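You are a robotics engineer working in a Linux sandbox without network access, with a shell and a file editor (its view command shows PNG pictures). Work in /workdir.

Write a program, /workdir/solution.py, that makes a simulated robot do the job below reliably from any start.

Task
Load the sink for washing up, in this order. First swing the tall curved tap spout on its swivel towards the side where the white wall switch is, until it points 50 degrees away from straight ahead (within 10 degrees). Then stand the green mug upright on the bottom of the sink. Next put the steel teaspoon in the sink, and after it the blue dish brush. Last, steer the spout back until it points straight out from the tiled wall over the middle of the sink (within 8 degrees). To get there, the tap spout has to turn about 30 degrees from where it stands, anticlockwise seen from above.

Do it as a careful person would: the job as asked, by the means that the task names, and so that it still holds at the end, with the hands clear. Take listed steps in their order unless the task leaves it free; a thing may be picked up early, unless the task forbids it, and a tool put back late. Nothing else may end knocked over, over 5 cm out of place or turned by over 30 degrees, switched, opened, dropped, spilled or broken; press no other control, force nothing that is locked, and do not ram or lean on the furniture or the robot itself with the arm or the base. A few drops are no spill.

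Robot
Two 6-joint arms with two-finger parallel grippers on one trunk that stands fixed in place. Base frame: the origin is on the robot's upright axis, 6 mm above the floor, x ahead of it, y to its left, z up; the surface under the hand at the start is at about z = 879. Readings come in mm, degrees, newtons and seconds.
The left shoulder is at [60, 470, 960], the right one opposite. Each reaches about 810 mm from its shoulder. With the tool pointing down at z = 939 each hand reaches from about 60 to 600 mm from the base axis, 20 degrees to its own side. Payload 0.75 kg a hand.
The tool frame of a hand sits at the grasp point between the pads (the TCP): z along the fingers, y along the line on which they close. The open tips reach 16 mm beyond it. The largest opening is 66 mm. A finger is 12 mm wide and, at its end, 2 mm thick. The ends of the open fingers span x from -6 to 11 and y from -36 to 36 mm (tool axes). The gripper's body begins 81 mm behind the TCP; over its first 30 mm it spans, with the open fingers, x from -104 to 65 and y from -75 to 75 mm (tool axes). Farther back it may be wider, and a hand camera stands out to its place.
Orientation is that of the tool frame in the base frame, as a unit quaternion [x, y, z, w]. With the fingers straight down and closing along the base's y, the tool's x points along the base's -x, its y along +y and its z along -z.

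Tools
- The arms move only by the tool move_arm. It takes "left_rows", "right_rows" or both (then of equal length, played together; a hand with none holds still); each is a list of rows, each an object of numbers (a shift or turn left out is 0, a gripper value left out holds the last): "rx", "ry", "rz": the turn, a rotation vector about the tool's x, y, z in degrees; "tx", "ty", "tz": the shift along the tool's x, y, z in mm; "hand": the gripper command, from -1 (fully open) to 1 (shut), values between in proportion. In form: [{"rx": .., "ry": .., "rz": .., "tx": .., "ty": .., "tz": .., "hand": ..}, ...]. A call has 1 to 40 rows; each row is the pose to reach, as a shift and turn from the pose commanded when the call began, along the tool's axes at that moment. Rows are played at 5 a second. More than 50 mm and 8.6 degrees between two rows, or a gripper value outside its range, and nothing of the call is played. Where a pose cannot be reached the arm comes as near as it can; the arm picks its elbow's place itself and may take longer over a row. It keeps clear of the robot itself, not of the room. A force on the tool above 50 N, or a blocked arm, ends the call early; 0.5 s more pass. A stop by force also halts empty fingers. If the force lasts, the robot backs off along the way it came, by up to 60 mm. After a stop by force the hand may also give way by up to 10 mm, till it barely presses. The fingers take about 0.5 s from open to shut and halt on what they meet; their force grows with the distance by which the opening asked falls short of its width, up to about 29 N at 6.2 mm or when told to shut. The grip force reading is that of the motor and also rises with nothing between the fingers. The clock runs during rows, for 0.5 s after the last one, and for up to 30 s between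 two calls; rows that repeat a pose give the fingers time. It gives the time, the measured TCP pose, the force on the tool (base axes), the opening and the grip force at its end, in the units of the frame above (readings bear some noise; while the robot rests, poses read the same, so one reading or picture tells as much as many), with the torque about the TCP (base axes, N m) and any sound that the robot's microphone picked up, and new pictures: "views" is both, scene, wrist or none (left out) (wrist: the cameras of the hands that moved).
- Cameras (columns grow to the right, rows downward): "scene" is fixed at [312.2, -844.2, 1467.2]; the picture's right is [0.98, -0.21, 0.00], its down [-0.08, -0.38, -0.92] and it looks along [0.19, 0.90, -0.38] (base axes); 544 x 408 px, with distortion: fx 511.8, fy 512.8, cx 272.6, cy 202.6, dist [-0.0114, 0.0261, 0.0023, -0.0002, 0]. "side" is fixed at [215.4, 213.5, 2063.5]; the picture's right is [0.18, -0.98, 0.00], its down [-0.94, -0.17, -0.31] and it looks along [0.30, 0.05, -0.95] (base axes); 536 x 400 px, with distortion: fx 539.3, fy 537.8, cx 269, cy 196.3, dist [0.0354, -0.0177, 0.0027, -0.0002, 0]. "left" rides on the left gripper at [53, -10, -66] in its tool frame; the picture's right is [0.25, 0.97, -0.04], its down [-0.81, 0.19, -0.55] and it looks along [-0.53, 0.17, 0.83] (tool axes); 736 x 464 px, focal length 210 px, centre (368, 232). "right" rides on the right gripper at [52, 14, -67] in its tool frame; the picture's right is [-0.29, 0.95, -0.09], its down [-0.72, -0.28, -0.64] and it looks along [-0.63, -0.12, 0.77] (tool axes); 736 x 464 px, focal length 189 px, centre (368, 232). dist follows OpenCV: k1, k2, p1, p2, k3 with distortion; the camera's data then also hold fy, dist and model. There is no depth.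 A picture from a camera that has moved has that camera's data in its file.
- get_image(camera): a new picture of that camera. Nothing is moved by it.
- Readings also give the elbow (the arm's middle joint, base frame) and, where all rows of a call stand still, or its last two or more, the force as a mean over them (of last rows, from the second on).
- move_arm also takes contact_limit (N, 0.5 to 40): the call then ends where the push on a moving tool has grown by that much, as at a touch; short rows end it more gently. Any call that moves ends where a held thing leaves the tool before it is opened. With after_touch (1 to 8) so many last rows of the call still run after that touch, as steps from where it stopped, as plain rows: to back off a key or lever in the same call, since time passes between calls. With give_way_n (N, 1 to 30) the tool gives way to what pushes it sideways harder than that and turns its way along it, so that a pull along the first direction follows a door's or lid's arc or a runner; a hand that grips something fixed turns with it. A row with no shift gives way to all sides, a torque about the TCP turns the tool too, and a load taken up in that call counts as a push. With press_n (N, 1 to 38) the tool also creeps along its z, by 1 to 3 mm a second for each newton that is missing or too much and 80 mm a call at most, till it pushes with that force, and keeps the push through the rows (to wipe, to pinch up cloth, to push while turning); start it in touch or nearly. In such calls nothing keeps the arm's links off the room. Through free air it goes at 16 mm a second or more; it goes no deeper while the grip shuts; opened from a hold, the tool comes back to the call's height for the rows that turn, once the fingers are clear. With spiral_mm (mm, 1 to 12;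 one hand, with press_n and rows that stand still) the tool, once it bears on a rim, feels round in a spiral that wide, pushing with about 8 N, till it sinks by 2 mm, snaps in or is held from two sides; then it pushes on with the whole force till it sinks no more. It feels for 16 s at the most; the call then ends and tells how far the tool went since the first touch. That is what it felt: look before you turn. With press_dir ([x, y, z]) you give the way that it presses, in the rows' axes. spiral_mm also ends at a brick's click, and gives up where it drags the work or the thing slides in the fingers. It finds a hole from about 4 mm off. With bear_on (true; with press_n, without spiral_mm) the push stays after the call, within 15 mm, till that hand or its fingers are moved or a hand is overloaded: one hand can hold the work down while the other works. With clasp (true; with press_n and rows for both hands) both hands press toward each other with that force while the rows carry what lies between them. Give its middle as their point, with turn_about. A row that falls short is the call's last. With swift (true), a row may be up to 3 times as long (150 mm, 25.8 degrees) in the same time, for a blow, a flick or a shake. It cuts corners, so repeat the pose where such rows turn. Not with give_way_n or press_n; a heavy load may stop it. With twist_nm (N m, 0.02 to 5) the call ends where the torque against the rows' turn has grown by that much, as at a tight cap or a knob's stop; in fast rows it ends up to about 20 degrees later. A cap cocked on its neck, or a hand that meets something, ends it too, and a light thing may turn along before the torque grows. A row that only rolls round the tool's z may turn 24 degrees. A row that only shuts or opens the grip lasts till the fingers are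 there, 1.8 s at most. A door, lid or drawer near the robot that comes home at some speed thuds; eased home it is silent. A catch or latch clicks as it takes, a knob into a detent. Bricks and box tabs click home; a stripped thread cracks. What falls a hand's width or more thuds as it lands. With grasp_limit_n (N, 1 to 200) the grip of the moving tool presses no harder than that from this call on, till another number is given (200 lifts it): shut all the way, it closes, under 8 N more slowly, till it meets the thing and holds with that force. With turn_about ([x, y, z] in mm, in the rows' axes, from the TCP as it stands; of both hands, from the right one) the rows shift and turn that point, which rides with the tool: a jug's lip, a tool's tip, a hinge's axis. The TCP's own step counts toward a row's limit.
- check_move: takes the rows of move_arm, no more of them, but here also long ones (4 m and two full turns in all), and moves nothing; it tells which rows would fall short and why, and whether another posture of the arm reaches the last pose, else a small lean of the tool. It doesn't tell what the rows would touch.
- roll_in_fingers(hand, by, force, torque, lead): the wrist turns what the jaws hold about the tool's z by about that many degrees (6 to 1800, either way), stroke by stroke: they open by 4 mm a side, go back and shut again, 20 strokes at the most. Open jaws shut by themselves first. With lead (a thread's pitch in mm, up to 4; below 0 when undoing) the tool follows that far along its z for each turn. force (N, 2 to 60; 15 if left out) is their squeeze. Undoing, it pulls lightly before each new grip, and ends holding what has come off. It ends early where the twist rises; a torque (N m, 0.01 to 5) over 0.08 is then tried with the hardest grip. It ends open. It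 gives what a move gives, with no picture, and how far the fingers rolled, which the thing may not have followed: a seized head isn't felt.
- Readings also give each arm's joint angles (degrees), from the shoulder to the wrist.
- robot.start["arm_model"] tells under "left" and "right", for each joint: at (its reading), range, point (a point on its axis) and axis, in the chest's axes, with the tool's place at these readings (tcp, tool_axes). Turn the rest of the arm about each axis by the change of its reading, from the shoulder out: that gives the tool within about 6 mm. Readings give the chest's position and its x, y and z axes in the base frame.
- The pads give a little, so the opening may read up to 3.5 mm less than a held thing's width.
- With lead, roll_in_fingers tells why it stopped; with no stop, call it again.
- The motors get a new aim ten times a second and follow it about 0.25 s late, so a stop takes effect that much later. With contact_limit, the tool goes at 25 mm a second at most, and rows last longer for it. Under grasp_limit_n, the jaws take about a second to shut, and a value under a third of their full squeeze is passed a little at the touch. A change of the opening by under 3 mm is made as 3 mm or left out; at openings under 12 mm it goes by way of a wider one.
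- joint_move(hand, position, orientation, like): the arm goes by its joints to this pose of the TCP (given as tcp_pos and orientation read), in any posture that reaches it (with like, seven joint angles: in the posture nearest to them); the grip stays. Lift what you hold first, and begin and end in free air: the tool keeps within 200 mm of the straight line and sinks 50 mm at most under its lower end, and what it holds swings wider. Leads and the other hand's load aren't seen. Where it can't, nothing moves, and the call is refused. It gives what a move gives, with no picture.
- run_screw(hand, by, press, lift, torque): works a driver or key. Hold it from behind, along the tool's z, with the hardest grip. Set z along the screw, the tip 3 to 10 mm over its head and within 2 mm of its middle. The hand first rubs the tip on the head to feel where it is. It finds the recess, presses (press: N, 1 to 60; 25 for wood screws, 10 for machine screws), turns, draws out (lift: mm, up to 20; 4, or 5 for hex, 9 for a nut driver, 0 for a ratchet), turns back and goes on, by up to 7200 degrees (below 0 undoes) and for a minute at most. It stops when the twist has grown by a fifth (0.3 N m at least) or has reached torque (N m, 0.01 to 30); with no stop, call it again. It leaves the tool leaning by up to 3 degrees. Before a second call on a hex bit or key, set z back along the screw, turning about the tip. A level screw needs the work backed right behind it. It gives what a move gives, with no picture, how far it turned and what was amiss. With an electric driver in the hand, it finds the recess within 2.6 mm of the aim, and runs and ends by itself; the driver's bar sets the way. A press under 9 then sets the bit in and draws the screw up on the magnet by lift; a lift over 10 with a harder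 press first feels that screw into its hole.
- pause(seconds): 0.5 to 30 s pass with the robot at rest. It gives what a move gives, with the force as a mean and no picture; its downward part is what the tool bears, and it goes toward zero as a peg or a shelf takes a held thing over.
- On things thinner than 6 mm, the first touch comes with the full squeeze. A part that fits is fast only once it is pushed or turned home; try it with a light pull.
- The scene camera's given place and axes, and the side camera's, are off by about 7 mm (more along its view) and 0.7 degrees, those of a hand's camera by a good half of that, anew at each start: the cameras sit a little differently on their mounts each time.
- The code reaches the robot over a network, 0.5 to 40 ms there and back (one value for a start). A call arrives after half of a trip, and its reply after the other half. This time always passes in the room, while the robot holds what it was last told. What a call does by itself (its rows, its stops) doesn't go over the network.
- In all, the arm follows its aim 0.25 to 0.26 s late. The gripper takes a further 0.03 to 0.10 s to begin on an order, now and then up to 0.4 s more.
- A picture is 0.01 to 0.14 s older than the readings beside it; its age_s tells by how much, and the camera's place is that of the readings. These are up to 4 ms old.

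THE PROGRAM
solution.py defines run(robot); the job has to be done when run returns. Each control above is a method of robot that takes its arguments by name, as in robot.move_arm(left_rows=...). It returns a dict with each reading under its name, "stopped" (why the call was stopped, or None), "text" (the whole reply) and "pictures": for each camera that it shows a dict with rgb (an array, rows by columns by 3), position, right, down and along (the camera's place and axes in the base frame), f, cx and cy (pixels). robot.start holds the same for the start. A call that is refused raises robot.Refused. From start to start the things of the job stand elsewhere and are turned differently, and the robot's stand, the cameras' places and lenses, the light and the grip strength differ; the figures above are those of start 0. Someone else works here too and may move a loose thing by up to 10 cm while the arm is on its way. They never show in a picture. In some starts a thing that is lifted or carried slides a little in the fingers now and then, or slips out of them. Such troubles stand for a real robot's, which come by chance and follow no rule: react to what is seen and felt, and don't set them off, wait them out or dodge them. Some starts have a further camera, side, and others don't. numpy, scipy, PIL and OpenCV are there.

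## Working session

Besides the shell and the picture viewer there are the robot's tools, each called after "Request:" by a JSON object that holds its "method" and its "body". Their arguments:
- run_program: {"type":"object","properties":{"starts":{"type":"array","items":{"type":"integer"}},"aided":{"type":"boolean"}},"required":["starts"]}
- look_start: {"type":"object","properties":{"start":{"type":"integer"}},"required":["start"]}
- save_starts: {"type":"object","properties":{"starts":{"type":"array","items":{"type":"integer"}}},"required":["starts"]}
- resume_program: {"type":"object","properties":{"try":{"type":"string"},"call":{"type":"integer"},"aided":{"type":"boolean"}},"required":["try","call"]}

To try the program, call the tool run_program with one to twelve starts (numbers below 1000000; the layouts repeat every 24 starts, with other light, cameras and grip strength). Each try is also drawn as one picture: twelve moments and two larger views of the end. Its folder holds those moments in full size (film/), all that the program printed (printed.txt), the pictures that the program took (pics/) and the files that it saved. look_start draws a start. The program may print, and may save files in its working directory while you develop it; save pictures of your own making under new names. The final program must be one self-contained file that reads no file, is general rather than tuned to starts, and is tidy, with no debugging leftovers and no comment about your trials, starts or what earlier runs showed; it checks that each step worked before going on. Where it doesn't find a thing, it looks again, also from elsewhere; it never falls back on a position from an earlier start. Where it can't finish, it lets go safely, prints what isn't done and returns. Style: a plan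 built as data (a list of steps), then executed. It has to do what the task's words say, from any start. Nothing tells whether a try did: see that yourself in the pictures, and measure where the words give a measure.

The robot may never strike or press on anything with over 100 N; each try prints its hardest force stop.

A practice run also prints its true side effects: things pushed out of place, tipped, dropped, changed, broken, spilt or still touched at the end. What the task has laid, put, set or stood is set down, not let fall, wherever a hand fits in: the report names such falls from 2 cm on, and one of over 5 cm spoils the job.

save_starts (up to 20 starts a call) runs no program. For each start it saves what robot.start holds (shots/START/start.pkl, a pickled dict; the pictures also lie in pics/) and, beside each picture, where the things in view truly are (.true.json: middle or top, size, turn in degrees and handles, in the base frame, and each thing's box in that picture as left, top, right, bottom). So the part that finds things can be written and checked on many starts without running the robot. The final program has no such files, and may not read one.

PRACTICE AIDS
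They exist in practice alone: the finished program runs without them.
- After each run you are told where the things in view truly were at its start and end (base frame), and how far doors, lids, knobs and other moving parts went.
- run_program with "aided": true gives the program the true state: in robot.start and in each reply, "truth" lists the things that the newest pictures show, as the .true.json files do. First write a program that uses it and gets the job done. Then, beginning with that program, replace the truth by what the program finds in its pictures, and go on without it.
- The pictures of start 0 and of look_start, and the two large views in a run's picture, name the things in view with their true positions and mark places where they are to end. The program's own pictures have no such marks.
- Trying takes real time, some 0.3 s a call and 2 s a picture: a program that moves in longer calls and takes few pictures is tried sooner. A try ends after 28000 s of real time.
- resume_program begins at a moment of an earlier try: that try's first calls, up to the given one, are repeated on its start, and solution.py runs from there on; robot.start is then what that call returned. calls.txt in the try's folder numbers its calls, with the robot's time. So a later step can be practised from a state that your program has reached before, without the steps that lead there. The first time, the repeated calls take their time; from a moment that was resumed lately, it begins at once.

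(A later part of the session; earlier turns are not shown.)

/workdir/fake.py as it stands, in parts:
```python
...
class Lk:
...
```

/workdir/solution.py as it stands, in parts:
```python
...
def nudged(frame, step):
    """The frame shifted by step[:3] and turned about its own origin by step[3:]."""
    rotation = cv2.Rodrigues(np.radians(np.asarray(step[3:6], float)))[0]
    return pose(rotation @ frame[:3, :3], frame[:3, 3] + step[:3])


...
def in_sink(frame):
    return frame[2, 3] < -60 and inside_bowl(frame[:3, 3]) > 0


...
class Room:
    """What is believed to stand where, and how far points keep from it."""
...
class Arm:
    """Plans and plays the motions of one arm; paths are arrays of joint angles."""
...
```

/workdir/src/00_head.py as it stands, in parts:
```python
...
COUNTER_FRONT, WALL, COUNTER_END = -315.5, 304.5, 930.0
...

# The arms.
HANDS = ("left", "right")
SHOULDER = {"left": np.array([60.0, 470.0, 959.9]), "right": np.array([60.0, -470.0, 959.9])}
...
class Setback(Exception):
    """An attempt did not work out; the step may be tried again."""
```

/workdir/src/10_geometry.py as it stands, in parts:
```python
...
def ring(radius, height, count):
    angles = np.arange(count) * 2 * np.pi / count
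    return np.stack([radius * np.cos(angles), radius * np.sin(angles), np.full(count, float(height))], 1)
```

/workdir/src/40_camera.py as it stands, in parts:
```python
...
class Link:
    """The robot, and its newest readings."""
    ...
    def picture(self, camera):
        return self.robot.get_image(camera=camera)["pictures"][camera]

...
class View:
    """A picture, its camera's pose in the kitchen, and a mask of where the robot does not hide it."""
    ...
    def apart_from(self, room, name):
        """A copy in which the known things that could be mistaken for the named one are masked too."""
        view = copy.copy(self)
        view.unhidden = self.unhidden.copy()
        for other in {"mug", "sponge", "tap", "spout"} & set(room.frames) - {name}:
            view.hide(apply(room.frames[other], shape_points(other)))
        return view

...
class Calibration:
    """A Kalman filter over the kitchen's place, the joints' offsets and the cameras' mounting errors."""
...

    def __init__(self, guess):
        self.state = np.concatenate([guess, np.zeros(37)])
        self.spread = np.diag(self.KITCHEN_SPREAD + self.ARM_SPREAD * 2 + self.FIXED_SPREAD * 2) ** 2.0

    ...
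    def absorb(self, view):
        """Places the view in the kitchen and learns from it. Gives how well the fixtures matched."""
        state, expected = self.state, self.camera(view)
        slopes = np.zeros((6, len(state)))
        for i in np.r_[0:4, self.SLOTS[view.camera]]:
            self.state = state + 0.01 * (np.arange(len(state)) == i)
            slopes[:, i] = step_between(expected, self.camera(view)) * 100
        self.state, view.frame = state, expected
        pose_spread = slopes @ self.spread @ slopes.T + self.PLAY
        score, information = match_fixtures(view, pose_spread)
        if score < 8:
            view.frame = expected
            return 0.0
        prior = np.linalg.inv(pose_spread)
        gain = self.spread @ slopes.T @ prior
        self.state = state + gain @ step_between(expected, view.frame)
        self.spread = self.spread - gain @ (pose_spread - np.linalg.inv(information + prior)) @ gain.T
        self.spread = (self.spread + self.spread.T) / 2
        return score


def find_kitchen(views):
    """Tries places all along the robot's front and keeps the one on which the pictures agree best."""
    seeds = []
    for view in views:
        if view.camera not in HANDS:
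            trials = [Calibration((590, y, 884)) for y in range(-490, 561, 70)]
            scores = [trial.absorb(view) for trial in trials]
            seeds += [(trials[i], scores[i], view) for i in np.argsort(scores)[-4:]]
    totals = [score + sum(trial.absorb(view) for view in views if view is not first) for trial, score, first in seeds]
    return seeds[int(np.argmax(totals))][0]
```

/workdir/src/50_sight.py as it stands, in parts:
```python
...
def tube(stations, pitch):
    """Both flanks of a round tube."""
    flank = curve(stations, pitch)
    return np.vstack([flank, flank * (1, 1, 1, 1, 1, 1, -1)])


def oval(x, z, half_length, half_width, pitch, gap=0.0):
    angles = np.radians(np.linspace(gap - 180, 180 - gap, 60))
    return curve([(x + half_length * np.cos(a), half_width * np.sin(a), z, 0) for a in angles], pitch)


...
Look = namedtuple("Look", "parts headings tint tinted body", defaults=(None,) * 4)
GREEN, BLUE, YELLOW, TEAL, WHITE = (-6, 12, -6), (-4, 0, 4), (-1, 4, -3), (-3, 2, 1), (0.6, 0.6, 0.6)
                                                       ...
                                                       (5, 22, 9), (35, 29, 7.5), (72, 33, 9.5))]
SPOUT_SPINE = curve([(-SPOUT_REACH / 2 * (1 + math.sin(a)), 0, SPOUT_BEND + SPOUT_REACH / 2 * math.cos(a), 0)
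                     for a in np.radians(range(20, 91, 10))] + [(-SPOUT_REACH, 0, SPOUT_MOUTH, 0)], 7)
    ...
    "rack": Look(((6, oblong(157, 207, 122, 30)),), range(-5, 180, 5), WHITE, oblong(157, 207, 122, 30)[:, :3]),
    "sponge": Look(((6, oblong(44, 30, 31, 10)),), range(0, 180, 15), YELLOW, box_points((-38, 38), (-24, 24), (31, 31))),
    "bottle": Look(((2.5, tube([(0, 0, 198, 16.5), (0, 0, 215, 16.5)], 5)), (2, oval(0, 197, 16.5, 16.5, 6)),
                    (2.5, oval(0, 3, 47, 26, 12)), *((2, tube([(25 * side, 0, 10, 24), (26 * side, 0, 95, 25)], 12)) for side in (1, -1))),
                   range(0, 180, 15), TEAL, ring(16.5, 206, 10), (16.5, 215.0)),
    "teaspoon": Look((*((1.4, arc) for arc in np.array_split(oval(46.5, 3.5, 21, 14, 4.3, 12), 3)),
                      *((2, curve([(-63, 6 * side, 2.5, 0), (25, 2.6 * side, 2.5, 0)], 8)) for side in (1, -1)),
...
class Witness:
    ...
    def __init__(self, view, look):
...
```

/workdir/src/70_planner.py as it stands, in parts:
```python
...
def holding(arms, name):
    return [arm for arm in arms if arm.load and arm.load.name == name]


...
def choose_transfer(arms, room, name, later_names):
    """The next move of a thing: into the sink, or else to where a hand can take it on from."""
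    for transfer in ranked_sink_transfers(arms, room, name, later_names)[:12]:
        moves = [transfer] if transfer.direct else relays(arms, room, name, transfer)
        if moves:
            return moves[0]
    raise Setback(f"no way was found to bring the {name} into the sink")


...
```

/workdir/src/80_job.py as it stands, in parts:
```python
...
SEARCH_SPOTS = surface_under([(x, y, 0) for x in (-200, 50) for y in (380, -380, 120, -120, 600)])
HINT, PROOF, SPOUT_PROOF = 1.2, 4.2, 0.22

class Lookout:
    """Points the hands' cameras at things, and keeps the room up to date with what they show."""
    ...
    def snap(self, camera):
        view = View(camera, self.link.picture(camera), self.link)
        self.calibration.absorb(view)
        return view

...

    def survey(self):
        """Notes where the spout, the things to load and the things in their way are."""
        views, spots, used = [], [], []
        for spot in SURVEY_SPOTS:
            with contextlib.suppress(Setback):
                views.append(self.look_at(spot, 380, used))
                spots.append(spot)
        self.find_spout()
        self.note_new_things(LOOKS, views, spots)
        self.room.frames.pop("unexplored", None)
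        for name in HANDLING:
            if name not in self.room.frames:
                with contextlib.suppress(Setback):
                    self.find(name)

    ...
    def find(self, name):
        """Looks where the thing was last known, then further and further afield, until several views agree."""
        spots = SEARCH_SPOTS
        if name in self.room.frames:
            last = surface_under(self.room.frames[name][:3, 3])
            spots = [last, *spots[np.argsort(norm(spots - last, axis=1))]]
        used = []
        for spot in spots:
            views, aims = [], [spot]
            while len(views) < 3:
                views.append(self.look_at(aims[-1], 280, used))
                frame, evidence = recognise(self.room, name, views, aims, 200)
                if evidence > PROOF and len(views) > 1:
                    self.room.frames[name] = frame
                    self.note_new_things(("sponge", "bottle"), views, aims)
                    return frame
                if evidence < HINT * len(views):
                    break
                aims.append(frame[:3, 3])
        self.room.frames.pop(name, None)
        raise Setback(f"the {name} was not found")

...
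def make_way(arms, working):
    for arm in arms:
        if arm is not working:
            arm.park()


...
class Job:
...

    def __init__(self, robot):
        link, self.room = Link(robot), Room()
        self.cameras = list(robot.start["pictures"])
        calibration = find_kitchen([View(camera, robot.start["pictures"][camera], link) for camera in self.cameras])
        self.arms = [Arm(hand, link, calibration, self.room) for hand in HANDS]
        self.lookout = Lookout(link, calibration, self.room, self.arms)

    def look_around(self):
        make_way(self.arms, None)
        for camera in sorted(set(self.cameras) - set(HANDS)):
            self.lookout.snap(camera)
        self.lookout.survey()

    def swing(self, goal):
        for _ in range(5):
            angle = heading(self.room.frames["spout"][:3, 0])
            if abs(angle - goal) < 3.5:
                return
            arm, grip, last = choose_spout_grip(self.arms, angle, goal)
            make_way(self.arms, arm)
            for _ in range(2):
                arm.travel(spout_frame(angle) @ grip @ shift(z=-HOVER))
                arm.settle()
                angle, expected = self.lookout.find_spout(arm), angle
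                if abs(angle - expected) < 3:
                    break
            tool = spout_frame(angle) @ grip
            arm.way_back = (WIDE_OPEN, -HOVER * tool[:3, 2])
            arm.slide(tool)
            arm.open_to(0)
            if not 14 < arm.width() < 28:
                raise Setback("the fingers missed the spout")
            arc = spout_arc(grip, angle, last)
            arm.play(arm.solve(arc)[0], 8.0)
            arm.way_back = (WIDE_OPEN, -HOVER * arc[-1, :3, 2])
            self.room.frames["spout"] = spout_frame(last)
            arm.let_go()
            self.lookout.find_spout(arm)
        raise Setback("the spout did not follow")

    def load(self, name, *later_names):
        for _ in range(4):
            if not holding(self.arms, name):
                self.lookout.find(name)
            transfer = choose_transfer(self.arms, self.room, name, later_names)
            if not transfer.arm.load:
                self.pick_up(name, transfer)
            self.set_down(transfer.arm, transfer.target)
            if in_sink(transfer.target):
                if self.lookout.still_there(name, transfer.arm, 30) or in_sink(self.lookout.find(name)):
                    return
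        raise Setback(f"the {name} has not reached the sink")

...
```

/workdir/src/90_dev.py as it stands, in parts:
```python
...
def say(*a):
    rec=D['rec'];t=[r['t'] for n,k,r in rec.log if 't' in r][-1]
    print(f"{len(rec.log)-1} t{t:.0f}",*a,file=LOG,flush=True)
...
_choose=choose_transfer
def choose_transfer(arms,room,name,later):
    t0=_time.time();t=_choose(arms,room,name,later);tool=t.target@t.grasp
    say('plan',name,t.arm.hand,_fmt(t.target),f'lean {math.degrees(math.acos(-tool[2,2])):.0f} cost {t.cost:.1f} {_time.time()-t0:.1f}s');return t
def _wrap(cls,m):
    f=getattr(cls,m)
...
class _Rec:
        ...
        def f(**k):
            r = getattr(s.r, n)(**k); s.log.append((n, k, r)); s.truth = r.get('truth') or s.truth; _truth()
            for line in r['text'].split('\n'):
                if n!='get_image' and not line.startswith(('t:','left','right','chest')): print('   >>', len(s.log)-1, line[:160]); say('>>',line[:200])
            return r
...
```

```bash
cd /workdir && python3 - <<'E'
p='src/50_sight.py';s=open(p).read()
old=s[s.index('    "bottle": Look('):s.index('    "teaspoon": Look(')]
new='''    "bottle": Look(((2.5, tube([(0, 0, 198, 15.5), (0, 0, 215, 15.5)], 5)), (3, oval(0, -5, 52, 27, 10)),
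                    (2, oval(0, 93, 55, 27, 10)), (3, tube(BOTTLE_SIDE, 12)), (3, tube(BOTTLE_SIDE * (-1, 1, 1, 1), 12))),
                   range(0, 180, 15), TEAL, ring(8, 207, 6), (24.0, 160.0)),
'''
s=s.replace(old,new)
s=s.replace("SPOUT_SPINE = ","BOTTLE_SIDE = np.array([(26, 0, 10, 28), (28, 0, 60, 27), (30, 0, 97, 24), (6, 0, 150, 19)])\nSPOUT_SPINE = ")
open(p,'w').write(s)
E
time python3 redo2.py '01[245]*' bottle survey
```

```text
bottle survey 23 missed 0 err [3.7 6.1 8. ] true [2.5 2.9 4.2] false [0.2 0.9 1.2]
 weakest true [  12.    49.    19.     1.9 -178.7    2.5] [  15.    60.    22.     5.8 -178.8    2.8] [  15.    51.    19.     1.9 -178.3    2.8]
 top false [  15.    67.    19.     1.2 -250.   240.6    0. ] [  12.    48.    19.     1.2 -231.2 -622.5    0. ] [ 14.   61.   19.    1.  229.7 800.8   0. ]
real	1m42.600s
user	3m13.050s
sys	0m1.668s
```

```bash
cd /workdir && grep -n "quality" src/*.py | cut -c1-120; ls shots | tr '\n' ' '; cat > t.py <<'E'
from vis import *
import multiprocessing as mp
cv2.setNumThreads(1)
def one(f):
    S=pickle.load(open(f,'rb'))
    if f.endswith('log.pkl'):S=S[0][2]
    views=[View(c,p,Lk(S)) for c,p in S['pictures'].items() if c!='side']
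    seeds=[]
    for view in views:
        if view.camera not in HANDS:
            trials=[Calibration((590,y,884)) for y in range(-490,561,70)]
            scores=[t.absorb(view) for t in trials]
            seeds+=[(trials[i],scores[i],view) for i in np.argsort(scores)[-4:]]
    tot=np.array([s+sum(t.absorb(v) for v in views if v is not first) for t,s,first in seeds]);b=tot.argmax()
    oth=[x for x,s in zip(tot,seeds) if norm(s[0].state[:2]-seeds[b][0].state[:2])>30]
    return f.split('/')[1],round(tot[b]),round(seeds[b][1]),round(max(oth+[0])),seeds[b][0].state[:4].round()
with mp.Pool(2) as p:R=p.map(one,sorted(glob.glob('shots/*/start.pkl'))+sorted(glob.glob('runs/01[45]*/log.pkl')),1)
R.sort(key=lambda r:r[1]);print(len(R));[print(r) for r in R[:6]];print('margin');[print(r) for r in sorted(R,key=lambda r:r[1]-r[3])[:6]];print(max(r[3] for r in R))
A=np.array([r[4] for r in R]);print(A.min(0),A.max(0))
E
time python3 t.py
```

```text
src/40_camera.py:36:        self.quality = 0.0
src/40_camera.py:161:            view.frame, view.quality = expected, 0.0
src/40_camera.py:180:        view.frame, view.quality = nudged(view.frame, steps[best]), weight[best].mean()
0 1 10 11 12 13 14 15 16 17 18 19 2 20 21 22 23 24 25 26 27 28 29 3 30 31 32 33 34 35 36 37 38 39 4 5 6 7 8 9 62
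('015_start69', 389, 169, 0, array([542., -66., 878.,  -2.]))
('27', 390, 133, 324, array([600., 343., 884.,   7.]))
('26', 394, 193, 0, array([534.,  50., 878.,   0.]))
('015_start68', 395, 202, 315, array([ 555., -112.,  886.,   -5.]))
('015_start67', 412, 143, 304, array([585., -73., 887.,   1.]))
('015_start65', 421, 199, 349, array([ 586., -124.,  895.,   -2.]))
margin
('17', 467, 179, 409, array([ 587., -124.,  894.,   -2.]))
('27', 390, 133, 324, array([600., 343., 884.,   7.]))
('2', 429, 212, 360, array([533.,  53., 875.,   1.]))
('32', 451, 179, 380, array([ 558., -165.,  891.,   -1.]))
('015_start65', 421, 199, 349, array([ 586., -124.,  895.,   -2.]))
('30', 443, 210, 365, array([571., -80., 882.,   5.]))
442
[ 528. -233.  874.   -8.] [642. 412. 901.   7.]
real	1m50.565s
user	3m33.725s
sys	0m4.571s
```

```bash
cd /workdir && python3 - <<'E'
def sub(p,*pairs):
    s=open(p).read()
    for a,b in pairs:
        assert s.count(a)==1,(p,a)
        s=s.replace(a,b)
    open(p,'w').write(s)
s=open('src/40_camera.py').read()
old=s[s.index('\n\ndef find_kitchen'):]
sub('src/40_camera.py',
 ("        self.quality = 0.0\n",""),
 ("view.frame, view.quality = expected, 0.0","view.frame = expected"),
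 ("view.frame, view.quality = nudged(view.frame, steps[best]), weight[best].mean()","view.frame = nudged(view.frame, steps[best])"),
 ('{"mug", "sponge", "tap", "spout"}','{"mug", "bottle", "sponge", "tap", "spout"}'),
 ("""    def __init__(self, guess):
        self.state = np.concatenate([guess, np.zeros(37)])
""","""    def __init__(self, sideways=0.0):
        self.state = np.r_[USUAL_GAP - COUNTER_FRONT, sideways, USUAL_HEIGHT, np.zeros(37)]
"""),
 (old,'''
    def start_from(self, views):
        """Tries the sink all along the robot's front, and adopts the place that fits best. Gives its score."""
        seeds = []
        for view in views:
            if view.camera not in HANDS:
                trials = [Calibration(sideways) for sideways in range(-490, 561, 70)]
                scores = [trial.absorb(view) for trial in trials]
                seeds += [(trials[i], scores[i], view) for i in np.argsort(scores)[-4:]]
        totals = [score + sum(trial.absorb(view) for view in views if view is not first)
                  for trial, score, first in seeds]
        best = seeds[int(np.argmax(totals))][0]
        self.state, self.spread = best.state, best.spread
        return max(totals)


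'''))
sub('src/00_head.py',("\n# The arms.","\n# Where the search for them begins: the counter's edge this far ahead of the robot, its top this high.\nUSUAL_GAP, USUAL_HEIGHT = 275.0, 884.0\n\n# The arms."))
s=open('src/50_sight.py').read()
sp=s[s.index('    "sponge": Look('):s.index('    "bottle": Look(')]
s=s.replace(sp,'').replace('    "teaspoon": Look(',sp+'    "teaspoon": Look(');open('src/50_sight.py','w').write(s)
s=open('src/80_job.py').read()
old=s[s.index('    def __init__(self, robot):'):s.index('    def swing(')]
sub('src/80_job.py',(old,'''    def __init__(self, robot):
        link, calibration, self.room = Link(robot), Calibration(), Room()
        self.cameras = list(robot.start["pictures"])
        self.arms = [Arm(hand, link, calibration, self.room) for hand in HANDS]
        self.lookout = Lookout(link, calibration, self.room, self.arms)

    def look_around(self):
        self.lookout.find_fixtures(self.cameras)
        self.lookout.survey()

'''),
("    def survey(self):",'''    def find_fixtures(self, cameras):
        """Places the sink and the counter, then draws the arms back, which also gives a next attempt new views."""
        score = self.calibration.start_from([View(camera, self.link.picture(camera), self.link) for camera in cameras])
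        make_way(self.arms, None)
        if score < FIXTURE_PROOF:
            raise Setback("the sink and the counter were not recognised")
        for camera in sorted(set(cameras) - set(HANDS)):
            self.snap(camera)

    def survey(self):'''),
("HINT, PROOF, SPOUT_PROOF = 1.2, 4.2, 0.22","HINT, PROOF, SPOUT_PROOF, FIXTURE_PROOF = 1.2, 4.2, 0.22, 200.0"),
('("sponge", "bottle"), views','("bottle", "sponge"), views'),
('''            if not holding(self.arms, name):
                self.lookout.find(name)
            transfer = choose_transfer(self.arms, self.room, name, later_names)
''','''            landed = not holding(self.arms, name) and in_sink(self.lookout.find(name))
            transfer = choose_transfer(self.arms, self.room, name, later_names)
            if transfer is None and landed:
                print(f"The {name} is in the sink, where no hand can take it again.")
                return
            if transfer is None:
                raise Setback(f"no way was found to bring the {name} into the sink")
'''))
sub('src/70_planner.py',('''    raise Setback(f"no way was found to bring the {name} into the sink")''','    return None'),
('"""The next move of a thing: into the sink, or else to where a hand can take it on from."""','"""The next move of a thing: into the sink, or else to where a hand can take it on from; None if there is none."""'))
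sub('src/90_dev.py',("t=_choose(arms,room,name,later);tool","t=_choose(arms,room,name,later)\n    if t is None:return say('noplan',name)\n    tool"))
E
./build.sh; python3 -m pyflakes solution.py 2>&1 | head; awk 'length>120' src/[0-8]*.py | wc -l
```

```text
1516 solution.py
python3.13: No module named pyflakes
10
```

Request:
{"method": "run_program", "body": {"starts": [72,73,74,75,76,77,78,79,80,81,82,83], "aided": true}}

```text
start 72: the program ran to its end; ended at 327 s after 143 calls; force stops 0; side effects: none; picture: runs/016_start72/film.png
truly, at the start (base frame, mm): tap spout middle [732.0, 227.0, 1151.0], turned to 20.0 degrees (shut 0.0, open 60.0); mug middle [397.0, 636.0, 925.0], turned 106.0 degrees; sink bowl inside top [570.0, 254.0, 709.0], turned -90.0 degrees; teaspoon middle [601.0, 611.0, 883.0], turned -33.0 degrees; dish brush middle [472.0, -98.0, 899.0], turned -148.0 degrees; dish rack middle [562.0, -470.0, 942.0], turned -90.0 degrees; dishwasher program dial middle [267.0, -448.0, 760.0], turned to 0.0 degrees (shut 0.0, open 240.0)
truly, at the end (base frame, mm): tap spout middle [727.0, 255.0, 1151.0], turned to -1.0 degrees (shut 0.0, open 60.0); mug middle [636.0, 404.0, 755.0], turned 66.0 degrees; sink bowl inside top [570.0, 254.0, 709.0], turned -90.0 degrees; teaspoon middle [509.0, 273.0, 713.0], turned -154.0 degrees; dish brush middle [541.0, 141.0, 729.0], turned 151.0 degrees; dishwasher program dial middle [267.0, -448.0, 760.0], turned to 0.0 degrees (shut 0.0, open 240.0); dish rack middle [562.0, -470.0, 942.0], turned -90.0 degrees; sponge middle [334.0, 780.0, 895.0]
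truly, parts that move: tap spout turns from 0 (shut) to 60 (open) degrees: 20 at the start, -1 to 50.8 on the way, -1 at the end; dishwasher program dial turns from 0 (shut) to 240 (open) degrees: 0 at the start, 0 to 0 on the way, 0 at the end; surface spray trigger turns from 0 (shut) to 20 (open) degrees: -0 at the start, -0 to -0 on the way, -0 at the end; tap lever turns from 0 (shut) to 40 (open) degrees: 0 at the start, 0 to 0 on the way, 0 at the end; second sink counter drawer slides from 0 (shut) to 475 (open) mm: 0 at the start, 0 to 0 on the way, 0 at the end; left sink counter sink cupboard door turns from 0 (shut) to 94 (open) degrees: 0 at the start, 0 to 0 on the way, 0 at the end; right sink counter sink cupboard door turns from 0 (shut) to 94 (open) degrees: 0 at the start, 0 to 0 on the way, 0 at the end
All steps are done.

start 73: the program ran to its end; ended at 406 s after 186 calls; force stops 0; side effects: none; picture: runs/016_start73/film.png
truly, at the start (base frame, mm): tap spout middle [760.0, -218.0, 1158.0], turned to 20.0 degrees (shut 0.0, open 60.0); mug middle [395.0, 227.0, 931.0], turned 68.0 degrees; sink bowl inside top [603.0, -172.0, 715.0], turned -97.0 degrees; teaspoon middle [518.0, 221.0, 889.0], turned 3.0 degrees; dish brush middle [387.0, -504.0, 905.0], turned -12.0 degrees; sponge middle [459.0, 372.0, 902.0]
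truly, at the end (base frame, mm): tap spout middle [759.0, -191.0, 1158.0], turned to 0.0 degrees (shut 0.0, open 60.0); mug middle [538.0, -84.0, 761.0], turned -113.0 degrees; sink bowl inside top [603.0, -172.0, 715.0], turned -97.0 degrees; teaspoon middle [518.0, -229.0, 719.0], turned -53.0 degrees; dish brush middle [633.0, -255.0, 735.0], turned 35.0 degrees; sponge middle [459.0, 372.0, 902.0]
truly, parts that move: tap spout turns from 0 (shut) to 60 (open) degrees: 20 at the start, 0 to 48.9 on the way, 0 at the end; surface spray trigger turns from 0 (shut) to 20 (open) degrees: -0 at the start, -0 to -0 on the way, -0 at the end; tap lever turns from 0 (shut) to 40 (open) degrees: 0 at the start, 0 to 0 on the way, 0 at the end; top sink counter drawer slides from 0 (shut) to 475 (open) mm: 0 at the start, 0 to 0 on the way, 0 at the end
Setback while trying to put the teaspoon in the sink: the teaspoon is not where it was
All steps are done.

start 74: the program ran to its end; ended at 284 s after 132 calls; force stops 0; side effects: none; picture: runs/016_start74/film.png
truly, at the start (base frame, mm): tap spout middle [698.0, 28.0, 1152.0], turned to 20.0 degrees (shut 0.0, open 60.0); mug middle [354.0, 398.0, 926.0], turned 85.0 degrees; sink bowl inside top [536.0, 53.0, 710.0], turned -89.0 degrees; teaspoon middle [538.0, 441.0, 883.0], turned -156.0 degrees; dish brush middle [410.0, -333.0, 899.0], turned -24.0 degrees; sponge middle [324.0, 545.0, 896.0]; dish rack middle [506.0, -671.0, 942.0], turned -89.0 degrees
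truly, at the end (base frame, mm): tap spout middle [693.0, 55.0, 1152.0], turned to -0.0 degrees (shut 0.0, open 60.0); mug middle [589.0, 187.0, 756.0], turned 56.0 degrees; sink bowl inside top [536.0, 53.0, 710.0], turned -89.0 degrees; teaspoon middle [476.0, 66.0, 713.0], turned 157.0 degrees; dish brush middle [525.0, -47.0, 729.0], turned 21.0 degrees; sponge middle [324.0, 545.0, 896.0]; dish rack middle [506.0, -671.0, 942.0], turned -89.0 degrees
truly, parts that move: tap spout turns from 0 (shut) to 60 (open) degrees: 20 at the start, -0 to 48.2 on the way, -0 at the end; surface spray trigger turns from 0 (shut) to 20 (open) degrees: -0 at the start, -0 to -0 on the way, -0 at the end; tap lever turns from 0 (shut) to 40 (open) degrees: 0 at the start, 0 to 0 on the way, 0 at the end; second sink counter drawer slides from 0 (shut) to 475 (open) mm: 0 at the start, 0 to 0 on the way, 0 at the end; left sink counter sink cupboard door turns from 0 (shut) to 94 (open) degrees: 0 at the start, 0 to 0 on the way, 0 at the end; right sink counter sink cupboard door turns from 0 (shut) to 94 (open) degrees: 0 at the start, 0 to 0 on the way, 0 at the end
All steps are done.

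start 75: the program ran to its end; ended at 354 s after 155 calls; force stops 0; side effects: none; picture: runs/016_start75/film.png
truly, at the start (base frame, mm): tap spout middle [768.0, 339.0, 1151.0], turned to 20.0 degrees (shut 0.0, open 60.0); mug middle [316.0, 691.0, 925.0], turned -16.0 degrees; sink bowl inside top [604.0, 346.0, 709.0], turned -83.0 degrees; teaspoon middle [585.0, 703.0, 883.0], turned 171.0 degrees; dish brush middle [545.0, -110.0, 899.0], turned -168.0 degrees; dishwasher program dial middle [390.0, -387.0, 760.0], turned to 0.0 degrees (shut 0.0, open 240.0)
truly, at the end (base frame, mm): tap spout middle [760.0, 366.0, 1151.0], turned to -0.4 degrees (shut 0.0, open 60.0); mug middle [565.0, 225.0, 755.0], turned -27.0 degrees; sink bowl inside top [604.0, 346.0, 709.0], turned -83.0 degrees; teaspoon middle [540.0, 400.0, 713.0], turned 110.0 degrees; dish brush middle [609.0, 471.0, 729.0], turned -16.0 degrees; dishwasher program dial middle [390.0, -387.0, 760.0], turned to 0.0 degrees (shut 0.0, open 240.0)
truly, parts that move: tap spout turns from 0 (shut) to 60 (open) degrees: 20 at the start, -0.4 to 48.9 on the way, -0.4 at the end; dishwasher program dial turns from 0 (shut) to 240 (open) degrees: 0 at the start, 0 to 0 on the way, 0 at the end; sink light switch slides from 0 (shut) to 10 (open) mm: 10 at the start, 10 to 10 on the way, 10 at the end; surface spray trigger turns from 0 (shut) to 20 (open) degrees: -0 at the start, -0 to -0 on the way, -0 at the end; tap lever turns from 0 (shut) to 40 (open) degrees: 0 at the start, 0 to 0 on the way, 0 at the end; right sink counter sink cupboard door turns from 0 (shut) to 94 (open) degrees: 0 at the start, 0 to 0 on the way, 0 at the end; left sink counter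 sink cupboard door turns from 0 (shut) to 94 (open) degrees: 0 at the start, 0 to 0 on the way, 0 at the end
Setback while trying to put the dish brush in the sink: the brush is not where it was
All steps are done.

start 76: the program ran to its end; ended at 420 s after 189 calls; force stops 0; side effects: none; picture: runs/016_start76/film.png
truly, at the start (base frame, mm): tap spout middle [802.0, -239.0, 1156.0], turned to 20.0 degrees (shut 0.0, open 60.0); mug middle [442.0, 137.0, 929.0], turned -24.0 degrees; sink bowl inside top [643.0, -199.0, 713.0], turned -95.0 degrees; teaspoon middle [656.0, 196.0, 887.0], turned -139.0 degrees; dish brush middle [335.0, -659.0, 903.0], turned -88.0 degrees; sponge middle [432.0, 291.0, 900.0]
truly, at the end (base frame, mm): tap spout middle [799.0, -213.0, 1156.0], turned to 0.8 degrees (shut 0.0, open 60.0); mug middle [589.0, -94.0, 759.0], turned 74.0 degrees; sink bowl inside top [643.0, -199.0, 713.0], turned -95.0 degrees; teaspoon middle [564.0, -303.0, 717.0], turned 66.0 degrees; dish brush middle [657.0, -267.0, 733.0], turned -24.0 degrees; sponge middle [432.0, 291.0, 900.0]
truly, parts that move: tap spout turns from 0 (shut) to 60 (open) degrees: 20 at the start, 0.7 to 49.7 on the way, 0.8 at the end; dishwasher program dial turns from 0 (shut) to 240 (open) degrees: 0 at the start, 0 to 0 on the way, 0 at the end; surface spray trigger turns from 0 (shut) to 20 (open) degrees: -0 at the start, -0 to -0 on the way, -0 at the end; tap lever turns from 0 (shut) to 40 (open) degrees: 0 at the start, 0 to 0 on the way, 0 at the end; left sink counter sink cupboard door turns from 0 (shut) to 94 (open) degrees: 0 at the start, 0 to 0 on the way, 0 at the end; second sink counter drawer slides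 from 0 (shut) to 475 (open) mm: 0 at the start, 0 to 0 on the way, 0 at the end; right sink counter sink cupboard door turns from 0 (shut) to 94 (open) degrees: 0 at the start, 0 to 0 on the way, 0 at the end; dishwasher power button slides from 0 (shut) to 2 (open) mm: -0 at the start, -0 to -0 on the way, -0 at the end
Setback while trying to put the teaspoon in the sink: the teaspoon is not where it was
All steps are done.

start 77: the program ran to its end; ended at 336 s after 120 calls; force stops 0; side effects: none; picture: runs/016_start77/film.png
truly, at the start (base frame, mm): tap spout middle [748.0, -157.0, 1148.0], turned to 20.0 degrees (shut 0.0, open 60.0); mug middle [491.0, 201.0, 922.0], turned -126.0 degrees; sink bowl inside top [589.0, -118.0, 706.0], turned -94.0 degrees; teaspoon middle [697.0, 291.0, 879.0], turned -170.0 degrees; dish brush middle [441.0, -537.0, 895.0], turned 92.0 degrees; sponge middle [504.0, 390.0, 892.0]; surface spray trigger middle [703.0, 639.0, 1101.0], turned to -0.0 degrees (shut 0.0, open 20.0)
truly, at the end (base frame, mm): tap spout middle [769.0, -191.0, 1148.0], turned to 49.7 degrees (shut 0.0, open 60.0); mug middle [516.0, -72.0, 752.0], turned -140.0 degrees; sink bowl inside top [589.0, -118.0, 706.0], turned -94.0 degrees; teaspoon middle [751.0, 281.0, 879.0], turned -169.0 degrees; dish brush middle [441.0, -537.0, 895.0], turned 92.0 degrees; sponge middle [504.0, 390.0, 892.0]
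truly, parts that move: tap spout turns from 0 (shut) to 60 (open) degrees: 20 at the start, 20 to 49.7 on the way, 49.7 at the end; surface spray trigger turns from 0 (shut) to 20 (open) degrees: -0 at the start, -0 to -0 on the way, -0 at the end; dishwasher program dial turns from 0 (shut) to 240 (open) degrees: 0 at the start, 0 to 0 on the way, 0 at the end; tap lever turns from 0 (shut) to 40 (open) degrees: 0 at the start, 0 to 0 on the way, 0 at the end; second sink counter drawer slides from 0 (shut) to 475 (open) mm: 0 at the start, 0 to 0 on the way, 0 at the end
Setback while trying to put the teaspoon in the sink: the teaspoon is not where it was
Setback while trying to put the teaspoon in the sink: no way was found to bring the teaspoon into the sink
Setback while trying to put the teaspoon in the sink: no way was found to bring the teaspoon into the sink
Setback while trying to put the teaspoon in the sink: no way was found to bring the teaspoon into the sink
Setback while trying to put the teaspoon in the sink: no way was found to bring the teaspoon into the sink
Setback while trying to put the teaspoon in the sink: no way was found to bring the teaspoon into the sink
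Setback while trying to put the teaspoon in the sink: no way was found to bring the teaspoon into the sink
Not done: put the teaspoon in the sink; put the dish brush in the sink; swing the spout back over the middle of the sink

start 78: the program ran to its end; ended at 60 s after 46 calls; force stops 0; side effects: none; picture: runs/016_start78/film.png
truly, at the start (base frame, mm): tap spout middle [737.0, -91.0, 1154.0], turned to 20.0 degrees (shut 0.0, open 60.0); mug middle [285.0, 275.0, 928.0], turned 76.0 degrees; sink bowl inside top [573.0, -80.0, 712.0], turned -85.0 degrees; teaspoon middle [503.0, 244.0, 885.0], turned 139.0 degrees; dish brush middle [409.0, -471.0, 902.0], turned 55.0 degrees; sponge middle [309.0, 440.0, 898.0]; surface spray trigger middle [549.0, 692.0, 1107.0], turned to -0.0 degrees (shut 0.0, open 20.0); surface spray middle [577.0, 669.0, 1017.0], turned -40.0 degrees
truly, at the end (base frame, mm): tap spout middle [737.0, -91.0, 1154.0], turned to 20.0 degrees (shut 0.0, open 60.0); mug middle [285.0, 275.0, 928.0], turned 76.0 degrees; sink bowl inside top [573.0, -80.0, 712.0], turned -85.0 degrees; teaspoon middle [503.0, 244.0, 885.0], turned 139.0 degrees; dish brush middle [409.0, -471.0, 902.0], turned 55.0 degrees; surface spray trigger middle [549.0, 692.0, 1107.0], turned to -0.0 degrees (shut 0.0, open 20.0); mug middle [597.0, 612.0, 1428.0], turned -86.0 degrees; mug middle [611.0, 458.0, 1428.0], turned -86.0 degrees; sponge middle [309.0, 440.0, 898.0]; surface spray middle [577.0, 669.0, 1017.0], turned -40.0 degrees; mug cupboard left door middle [424.0, 661.0, 1707.0], turned to 19.3 degrees (shut 0.0, open 100.0)
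truly, parts that move: tap spout turns from 0 (shut) to 60 (open) degrees: 20 at the start, 20 to 20 on the way, 20 at the end; surface spray trigger turns from 0 (shut) to 20 (open) degrees: -0 at the start, -0 to -0 on the way, -0 at the end; mug cupboard left door turns from 0 (shut) to 100 (open) degrees: 19.3 at the start, 19.3 to 19.3 on the way, 19.3 at the end
Setback while trying to look over the sink and the counter: no clear way for the left arm
Setback while trying to look over the sink and the counter: no clear way for the left arm
Setback while trying to look over the sink and the counter: no clear way for the left arm
Setback while trying to look over the sink and the counter: no clear way for the left arm
Setback while trying to look over the sink and the counter: no clear way for the left arm
Setback while trying to look over the sink and the counter: no clear way for the left arm
Setback while trying to look over the sink and the counter: no clear way for the left arm
Not done: look over the sink and the counter; swing the spout 50 degrees towards the wall switch; stand the mug in the sink; put the teaspoon in the sink; put the dish brush in the sink; swing the spout back over the middle of the sink

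start 79: the program ran to its end; ended at 395 s after 178 calls; force stops 0; side effects: none; picture: runs/016_start79/film.png
truly, at the start (base frame, mm): tap spout middle [749.0, -154.0, 1148.0], turned to 20.0 degrees (shut 0.0, open 60.0); mug middle [387.0, 211.0, 921.0], turned -64.0 degrees; sink bowl inside top [590.0, -116.0, 705.0], turned -94.0 degrees; teaspoon middle [610.0, 183.0, 879.0], turned 87.0 degrees; dish brush middle [523.0, -464.0, 895.0], turned 25.0 degrees; sponge middle [498.0, 361.0, 892.0]
truly, at the end (base frame, mm): tap spout middle [747.0, -128.0, 1148.0], turned to 0.4 degrees (shut 0.0, open 60.0); mug middle [521.0, -34.0, 751.0], turned -157.0 degrees; sink bowl inside top [590.0, -116.0, 705.0], turned -94.0 degrees; teaspoon middle [512.0, -204.0, 709.0], turned -46.0 degrees; dish brush middle [632.0, -197.0, 725.0], turned 49.0 degrees; sponge middle [498.0, 361.0, 892.0]
truly, parts that move: tap spout turns from 0 (shut) to 60 (open) degrees: 20 at the start, 0.4 to 49.3 on the way, 0.4 at the end; top sink counter drawer slides from 0 (shut) to 475 (open) mm: 0 at the start, 0 to 0 on the way, 0 at the end; surface spray trigger turns from 0 (shut) to 20 (open) degrees: -0 at the start, -0 to -0 on the way, -0 at the end; tap lever turns from 0 (shut) to 40 (open) degrees: 0 at the start, 0 to 0 on the way, 0 at the end; right sink counter sink cupboard door turns from 0 (shut) to 94 (open) degrees: 0 at the start, 0 to 0 on the way, 0 at the end
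All steps are done.

start 80: the program ran to its end; ended at 392 s after 177 calls; force stops 0; side effects: none; picture: runs/016_start80/film.png
truly, at the start (base frame, mm): tap spout middle [724.0, -196.0, 1167.0], turned to 20.0 degrees (shut 0.0, open 60.0); mug middle [347.0, 214.0, 941.0], turned 0.0 degrees; sink bowl inside top [563.0, -166.0, 725.0], turned -91.0 degrees; teaspoon middle [532.0, 197.0, 898.0], turned 25.0 degrees; dish brush middle [386.0, -502.0, 915.0], turned -151.0 degrees; sponge middle [357.0, 399.0, 911.0]
truly, at the end (base frame, mm): tap spout middle [720.0, -169.0, 1167.0], turned to 0.3 degrees (shut 0.0, open 60.0); mug middle [494.0, -43.0, 771.0], turned 57.0 degrees; sink bowl inside top [563.0, -166.0, 725.0], turned -91.0 degrees; teaspoon middle [610.0, -240.0, 728.0], turned 125.0 degrees; dish brush middle [500.0, -181.0, 745.0], turned -124.0 degrees; sponge middle [357.0, 399.0, 911.0]
truly, parts that move: tap spout turns from 0 (shut) to 60 (open) degrees: 20 at the start, 0.3 to 49.2 on the way, 0.3 at the end; surface spray trigger turns from 0 (shut) to 20 (open) degrees: -0 at the start, -0 to -0 on the way, -0 at the end; mug cupboard left door turns from 0 (shut) to 100 (open) degrees: 16.6 at the start, 16.6 to 16.6 on the way, 16.6 at the end; tap lever turns from 0 (shut) to 40 (open) degrees: 0 at the start, 0 to 0 on the way, 0 at the end; top sink counter drawer slides from 0 (shut) to 475 (open) mm: 0 at the start, 0 to 0 on the way, 0 at the end; left sink counter sink cupboard door turns from 0 (shut) to 94 (open) degrees: 0 at the start, 0 to 0 on the way, 0 at the end; second sink counter drawer slides from 0 (shut) to 475 (open) mm: 0 at the start, 0 to 0 on the way, 0 at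 the end; right sink counter sink cupboard door turns from 0 (shut) to 94 (open) degrees: 0 at the start, 0 to 0 on the way, 0 at the end
All steps are done.

start 81: the program ran to its end; ended at 422 s after 188 calls; force stops 0; side effects: none; picture: runs/016_start81/film.png
truly, at the start (base frame, mm): tap spout middle [772.0, -236.0, 1157.0], turned to 20.0 degrees (shut 0.0, open 60.0); mug middle [344.0, 124.0, 931.0], turned -2.0 degrees; sink bowl inside top [608.0, -226.0, 715.0], turned -84.0 degrees; teaspoon middle [519.0, 188.0, 889.0], turned 89.0 degrees; dish brush middle [472.0, -579.0, 905.0], turned 166.0 degrees; sponge middle [345.0, 282.0, 901.0]; surface spray trigger middle [697.0, 514.0, 1110.0], turned to -0.0 degrees (shut 0.0, open 20.0); surface spray middle [694.0, 477.0, 1020.0], turned -94.0 degrees; top sink counter drawer middle [473.0, 447.0, 757.0], slid to 0.0 (shut 0.0, open 475.0)
truly, at the end (base frame, mm): tap spout middle [765.0, -211.0, 1157.0], turned to 0.7 degrees (shut 0.0, open 60.0); mug middle [504.0, -102.0, 761.0], turned -89.0 degrees; sink bowl inside top [608.0, -226.0, 715.0], turned -84.0 degrees; teaspoon middle [569.0, -217.0, 719.0], turned -5.0 degrees; dish brush middle [619.0, -330.0, 735.0], turned -148.0 degrees; sponge middle [345.0, 282.0, 901.0]; top sink counter drawer middle [473.0, 447.0, 757.0], slid to 0.0 (shut 0.0, open 475.0); surface spray middle [694.0, 477.0, 1020.0], turned -94.0 degrees
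truly, parts that move: tap spout turns from 0 (shut) to 60 (open) degrees: 20 at the start, 0.7 to 49.9 on the way, 0.7 at the end; surface spray trigger turns from 0 (shut) to 20 (open) degrees: -0 at the start, -0 to -0 on the way, -0 at the end; top sink counter drawer slides from 0 (shut) to 475 (open) mm: 0 at the start, 0 to 0 on the way, 0 at the end; tap lever turns from 0 (shut) to 40 (open) degrees: 0 at the start, 0 to 0 on the way, 0 at the end; left sink counter sink cupboard door turns from 0 (shut) to 94 (open) degrees: 0 at the start, 0 to 0 on the way, 0 at the end; second sink counter drawer slides from 0 (shut) to 475 (open) mm: 0 at the start, 0 to 0 on the way, 0 at the end; right sink counter sink cupboard door turns from 0 (shut) to 94 (open) degrees: 0 at the start, 0 to 0 on the way, 0 at the end; dishwasher program dial turns from 0 (shut) to 240 (open) degrees: 0 at the start, 0 to 0 on the way, 0 at the end
All steps are done.

start 82: the program ran to its end; ended at 406 s after 188 calls; force stops 0; side effects: none; picture: runs/016_start82/film.png
truly, at the start (base frame, mm): tap spout middle [772.0, -154.0, 1149.0], turned to 20.0 degrees (shut 0.0, open 60.0); mug middle [391.0, 217.0, 923.0], turned 115.0 degrees; sink bowl inside top [611.0, -124.0, 707.0], turned -91.0 degrees; teaspoon middle [524.0, 214.0, 880.0], turned 116.0 degrees; dish brush middle [503.0, -491.0, 896.0], turned 146.0 degrees; sponge middle [549.0, 397.0, 893.0]
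truly, at the end (base frame, mm): tap spout middle [768.0, -128.0, 1149.0], turned to 0.6 degrees (shut 0.0, open 60.0); mug middle [671.0, -257.0, 753.0], turned 111.0 degrees; sink bowl inside top [611.0, -124.0, 707.0], turned -91.0 degrees; teaspoon middle [548.0, -241.0, 710.0], turned 121.0 degrees; dish brush middle [582.0, -100.0, 726.0], turned -124.0 degrees; sponge middle [549.0, 397.0, 893.0]
truly, parts that move: tap spout turns from 0 (shut) to 60 (open) degrees: 20 at the start, 0.6 to 49.2 on the way, 0.6 at the end; surface spray trigger turns from 0 (shut) to 20 (open) degrees: -0 at the start, -0 to -0 on the way, -0 at the end; tap lever turns from 0 (shut) to 40 (open) degrees: 0 at the start, 0 to 0 on the way, 0 at the end
   >> 77 stopped in row 6 (right hand): the held thing left the tool; the commanded pose is now the measured one
Setback while trying to stand the mug in the sink: the right arm stopped in row 6 (right hand): the held thing left the tool; the commanded pose is now the measured one
All steps are done.

start 83: the program ran to its end; ended at 350 s after 164 calls; force stops 0; side effects: none; picture: runs/016_start83/film.png
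truly, at the start (base frame, mm): tap spout middle [745.0, -120.0, 1164.0], turned to 20.0 degrees (shut 0.0, open 60.0); mug middle [334.0, 227.0, 938.0], turned -8.0 degrees; sink bowl inside top [583.0, -95.0, 722.0], turned -89.0 degrees; teaspoon middle [677.0, 326.0, 895.0], turned 31.0 degrees; dish brush middle [395.0, -528.0, 911.0], turned 16.0 degrees; sponge middle [463.0, 442.0, 908.0]
truly, at the end (base frame, mm): tap spout middle [740.0, -94.0, 1164.0], turned to 0.6 degrees (shut 0.0, open 60.0); mug middle [502.0, 1.0, 768.0], turned 47.0 degrees; sink bowl inside top [583.0, -95.0, 722.0], turned -89.0 degrees; teaspoon middle [510.0, -196.0, 725.0], turned 136.0 degrees; dish brush middle [615.0, -165.0, 741.0], turned 64.0 degrees; sponge middle [463.0, 442.0, 908.0]
truly, parts that move: tap spout turns from 0 (shut) to 60 (open) degrees: 20 at the start, 0.6 to 48.9 on the way, 0.6 at the end; surface spray trigger turns from 0 (shut) to 20 (open) degrees: -0 at the start, -0 to -0 on the way, -0 at the end; tap lever turns from 0 (shut) to 40 (open) degrees: 0 at the start, 0 to 0 on the way, 0 at the end; top sink counter drawer slides from 0 (shut) to 475 (open) mm: 0 at the start, 0 to 0 on the way, 0 at the end; dishwasher program dial turns from 0 (shut) to 240 (open) degrees: 0 at the start, 0 to 0 on the way, 0 at the end
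Setback while trying to put the teaspoon in the sink: the teaspoon is not where it was
All steps are done.
```

```bash
cd /workdir && cat plan_test.py; cat runs/016_start78/calls.txt | head -24 | cut -c1-150; cat runs/016_start78/dbg.txt | head; sed -n 1,60p runs/016_start82/dbg.txt | grep -n -i "mug\|>>\|rise\|touch" | cut -c1-170
```

```text
from fake import *
def d(t):
    tool=t.target@t.grasp;q,r=t.arm.solve(tool)
    return f"{t.arm.hand[0]}({t.target[0,3]:.0f},{t.target[1,3]:.0f}) lean{math.degrees(math.acos(-tool[2,2])):.0f}/{math.degrees(math.asin(tool[2,1])):.0f}/{step_between(t.take,t.grasp)[5]:.0f} c{t.cost:.1f}"
for s in map(int,sys.argv[1:]):
    st,T=load(s);K=true_K(T);room=Room();room.frames.update(true_frames(T,K));room.frames['spout']=spout_frame(50)
    arms=[Arm(h,Lk(st),Cal(K),room) for h in HANDS];names=['mug','teaspoon','brush'];t0=time.time();o=f'{s}: '
    for i,n in enumerate(names):
        try:
            for k in range(3):
                t=choose_transfer(arms,room,n,names[i+1:]);dr=in_sink(t.target)
                a=t.arm;a.aim=a.rest_posture();g=room.frames[n]@t.take;a.route(a.solve(a.within_reach(g@shift(z=-HOVER)))[0])
                del room.frames[n];a.load=Load(n,t.grasp,5);a.aim=a.solve(shift(z=25)@g)[0]
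                try:a.route(a.solve(shift(z=25)@t.target@t.grasp)[0])
                finally:a.load=None
                room.frames[n]=t.target;o+=d(t)+(' | ' if dr else ' > ')
                a.aim=a.solve(shift(z=55)@t.target@t.grasp)[0];a.route(a.rest_posture())
                if dr:break
        except Setback as e:o+=f'FAIL {e} | '
    print(o,round(time.time()-t0))
1 0.1 s get_image
2 0.1 s get_image
3 0.2 s get_image
4 0.2 s get_image
5 5.7 s move_arm
6 6.4 s joint_move
7 8.0 s move_arm
8 8.8 s joint_move
9 8.8 s get_image
10 8.9 s get_image
11 11.8 s move_arm
12 11.8 s get_image
13 18.9 s move_arm
14 19.0 s get_image
15 24.3 s move_arm
16 25.0 s joint_move
17 27.4 s move_arm
18 27.4 s get_image
19 34.1 s move_arm
20 34.2 s get_image
21 39.0 s move_arm
22 39.1 s get_image
23 39.2 s get_image
24 39.3 s get_image
2:27 t53 see mug ['r12:739', 'r14:1058', 'l18:377', 'l21:325', 'l23:425'] (-228,316,0|82) ev 4.2 err [-3.  -6.8  0.   0.9] 9.8s
12:40 t102 see mug ['l40:244'] (-228,321,0|91) ev 5.4 err [-3.  -1.8  0.   9.3] 0.6s
13:42 t107 see mug ['l40:244', 'l42:387'] (-228,321,0|82) ev 10.9 err [-3.  -1.7  0.   0.3] 1.6s
14:42 t107 plan mug left (-267,153,0|76) lean 0 cost 0.9 3.1s
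15:44 t113 see mug ['l44:234'] (-226,320,0|81) ev 4.4 err [-0.9 -2.6  0.  -0.2] 1.4s
17:47 t116 see mug ['l47:207'] (-226,320,0|83) ev 3.9 err [-0.8 -2.6  0.   1.5] 0.5s
18:49 t119 see mug ['l49:173'] (-225,320,0|82) ev 3.2 err [-0.2 -2.8  0.   0.9] 0.5s
20:52 t123 rise left 28 tcp [-256.3  297.5  101.5] err [ 0.5  1.2 -4.5] w 4.8
21:56 t131 touch_down left 60 tcp [-301.2  128.8   77.6] err [0. 0. 0.] w 4.8
24:62 t140 see mug ['l62:248'] (-271,148,0|76) ev 4.2 err [-0.1 -2.3  0.   1.3] 0.6s
25:66 t152 see mug ['l62:248', 'r66:368'] (-271,149,0|76) ev 8.3 err [-0.6 -1.7  0.   0.5] 1.1s
26:66 t152 plan mug right (-68,72,-170|19) lean 10 cost 1.5 2.3s
27:68 t158 see mug ['r68:218'] (-271,148,0|72) ev 4.3 err [-0.2 -2.6  0.  -3.4] 1.1s
29:71 t161 see mug ['r71:184'] (-270,148,0|83) ev 4.0 err [ 0.7 -2.8  0.   7.5] 0.5s
30:73 t163 see mug ['r73:148'] (-270,148,0|94) ev 2.6 err [ 0.7 -2.8  0.  18.7] 0.5s
32:76 t168 rise right 28 tcp [-234.4  129.4  104.5] err [ 0.6 -1.7 -3.8] w 5.1
33:77 t170 >> stopped in row 6 (right hand): the held thing left the tool; the commanded pose is now the measured one
35:82 t183 see mug ['l82:261'] (-238,92,0|-99) ev 3.3 err [ -3.3  -5.6   4.  164.8] 0.6s
36:86 t193 see mug ['l82:261', 'r86:262'] (-238,92,0|93) ev 4.4 err [-3.3 -5.6  4.  -2.8] 1.2s
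37:86 t193 plan mug right (61,-148,-170|76) lean 7 cost 2.2 2.1s
38:88 t199 see mug ['r88:225'] (-238,96,0|92) ev 4.0 err [-3.3 -1.7  4.  -4. ] 0.5s
40:91 t202 see mug ['r91:199'] (-237,95,0|93) ev 3.0 err [-2.7 -2.2  4.  -3.4] 0.5s
41:93 t204 see mug ['r93:165'] (-238,96,0|92) ev 2.5 err [-3.3 -1.6  4.  -4. ] 0.5s
43:96 t209 rise right 28 tcp [-274.3  110.4  108.4] err [-1.1 -0.6  0.6] w 3.7
44:100 t220 touch_down right 60 tcp [  36.3 -121.5  -90.4] err [0. 0. 0.] w 3.7
47:105 t226 see mug ['r105:213'] (63,-147,-170|75) ev 3.1 err [-0.6 -1.8  0.  -2.6] 0.5s
54:118 t263 touch_down left 45 tcp [-91.6 338.8  15.7] err [0. 0. 0.] w 40.5
55:121 t269 rise left 28 tcp [-91.  339.2  47.8] err [ 1.2 -1.7  4.2] w 7.8
56:125 t278 touch_down left 60 tcp [-261.4  114.6   15.1] err [0. 0. 0.] w 7.8
```

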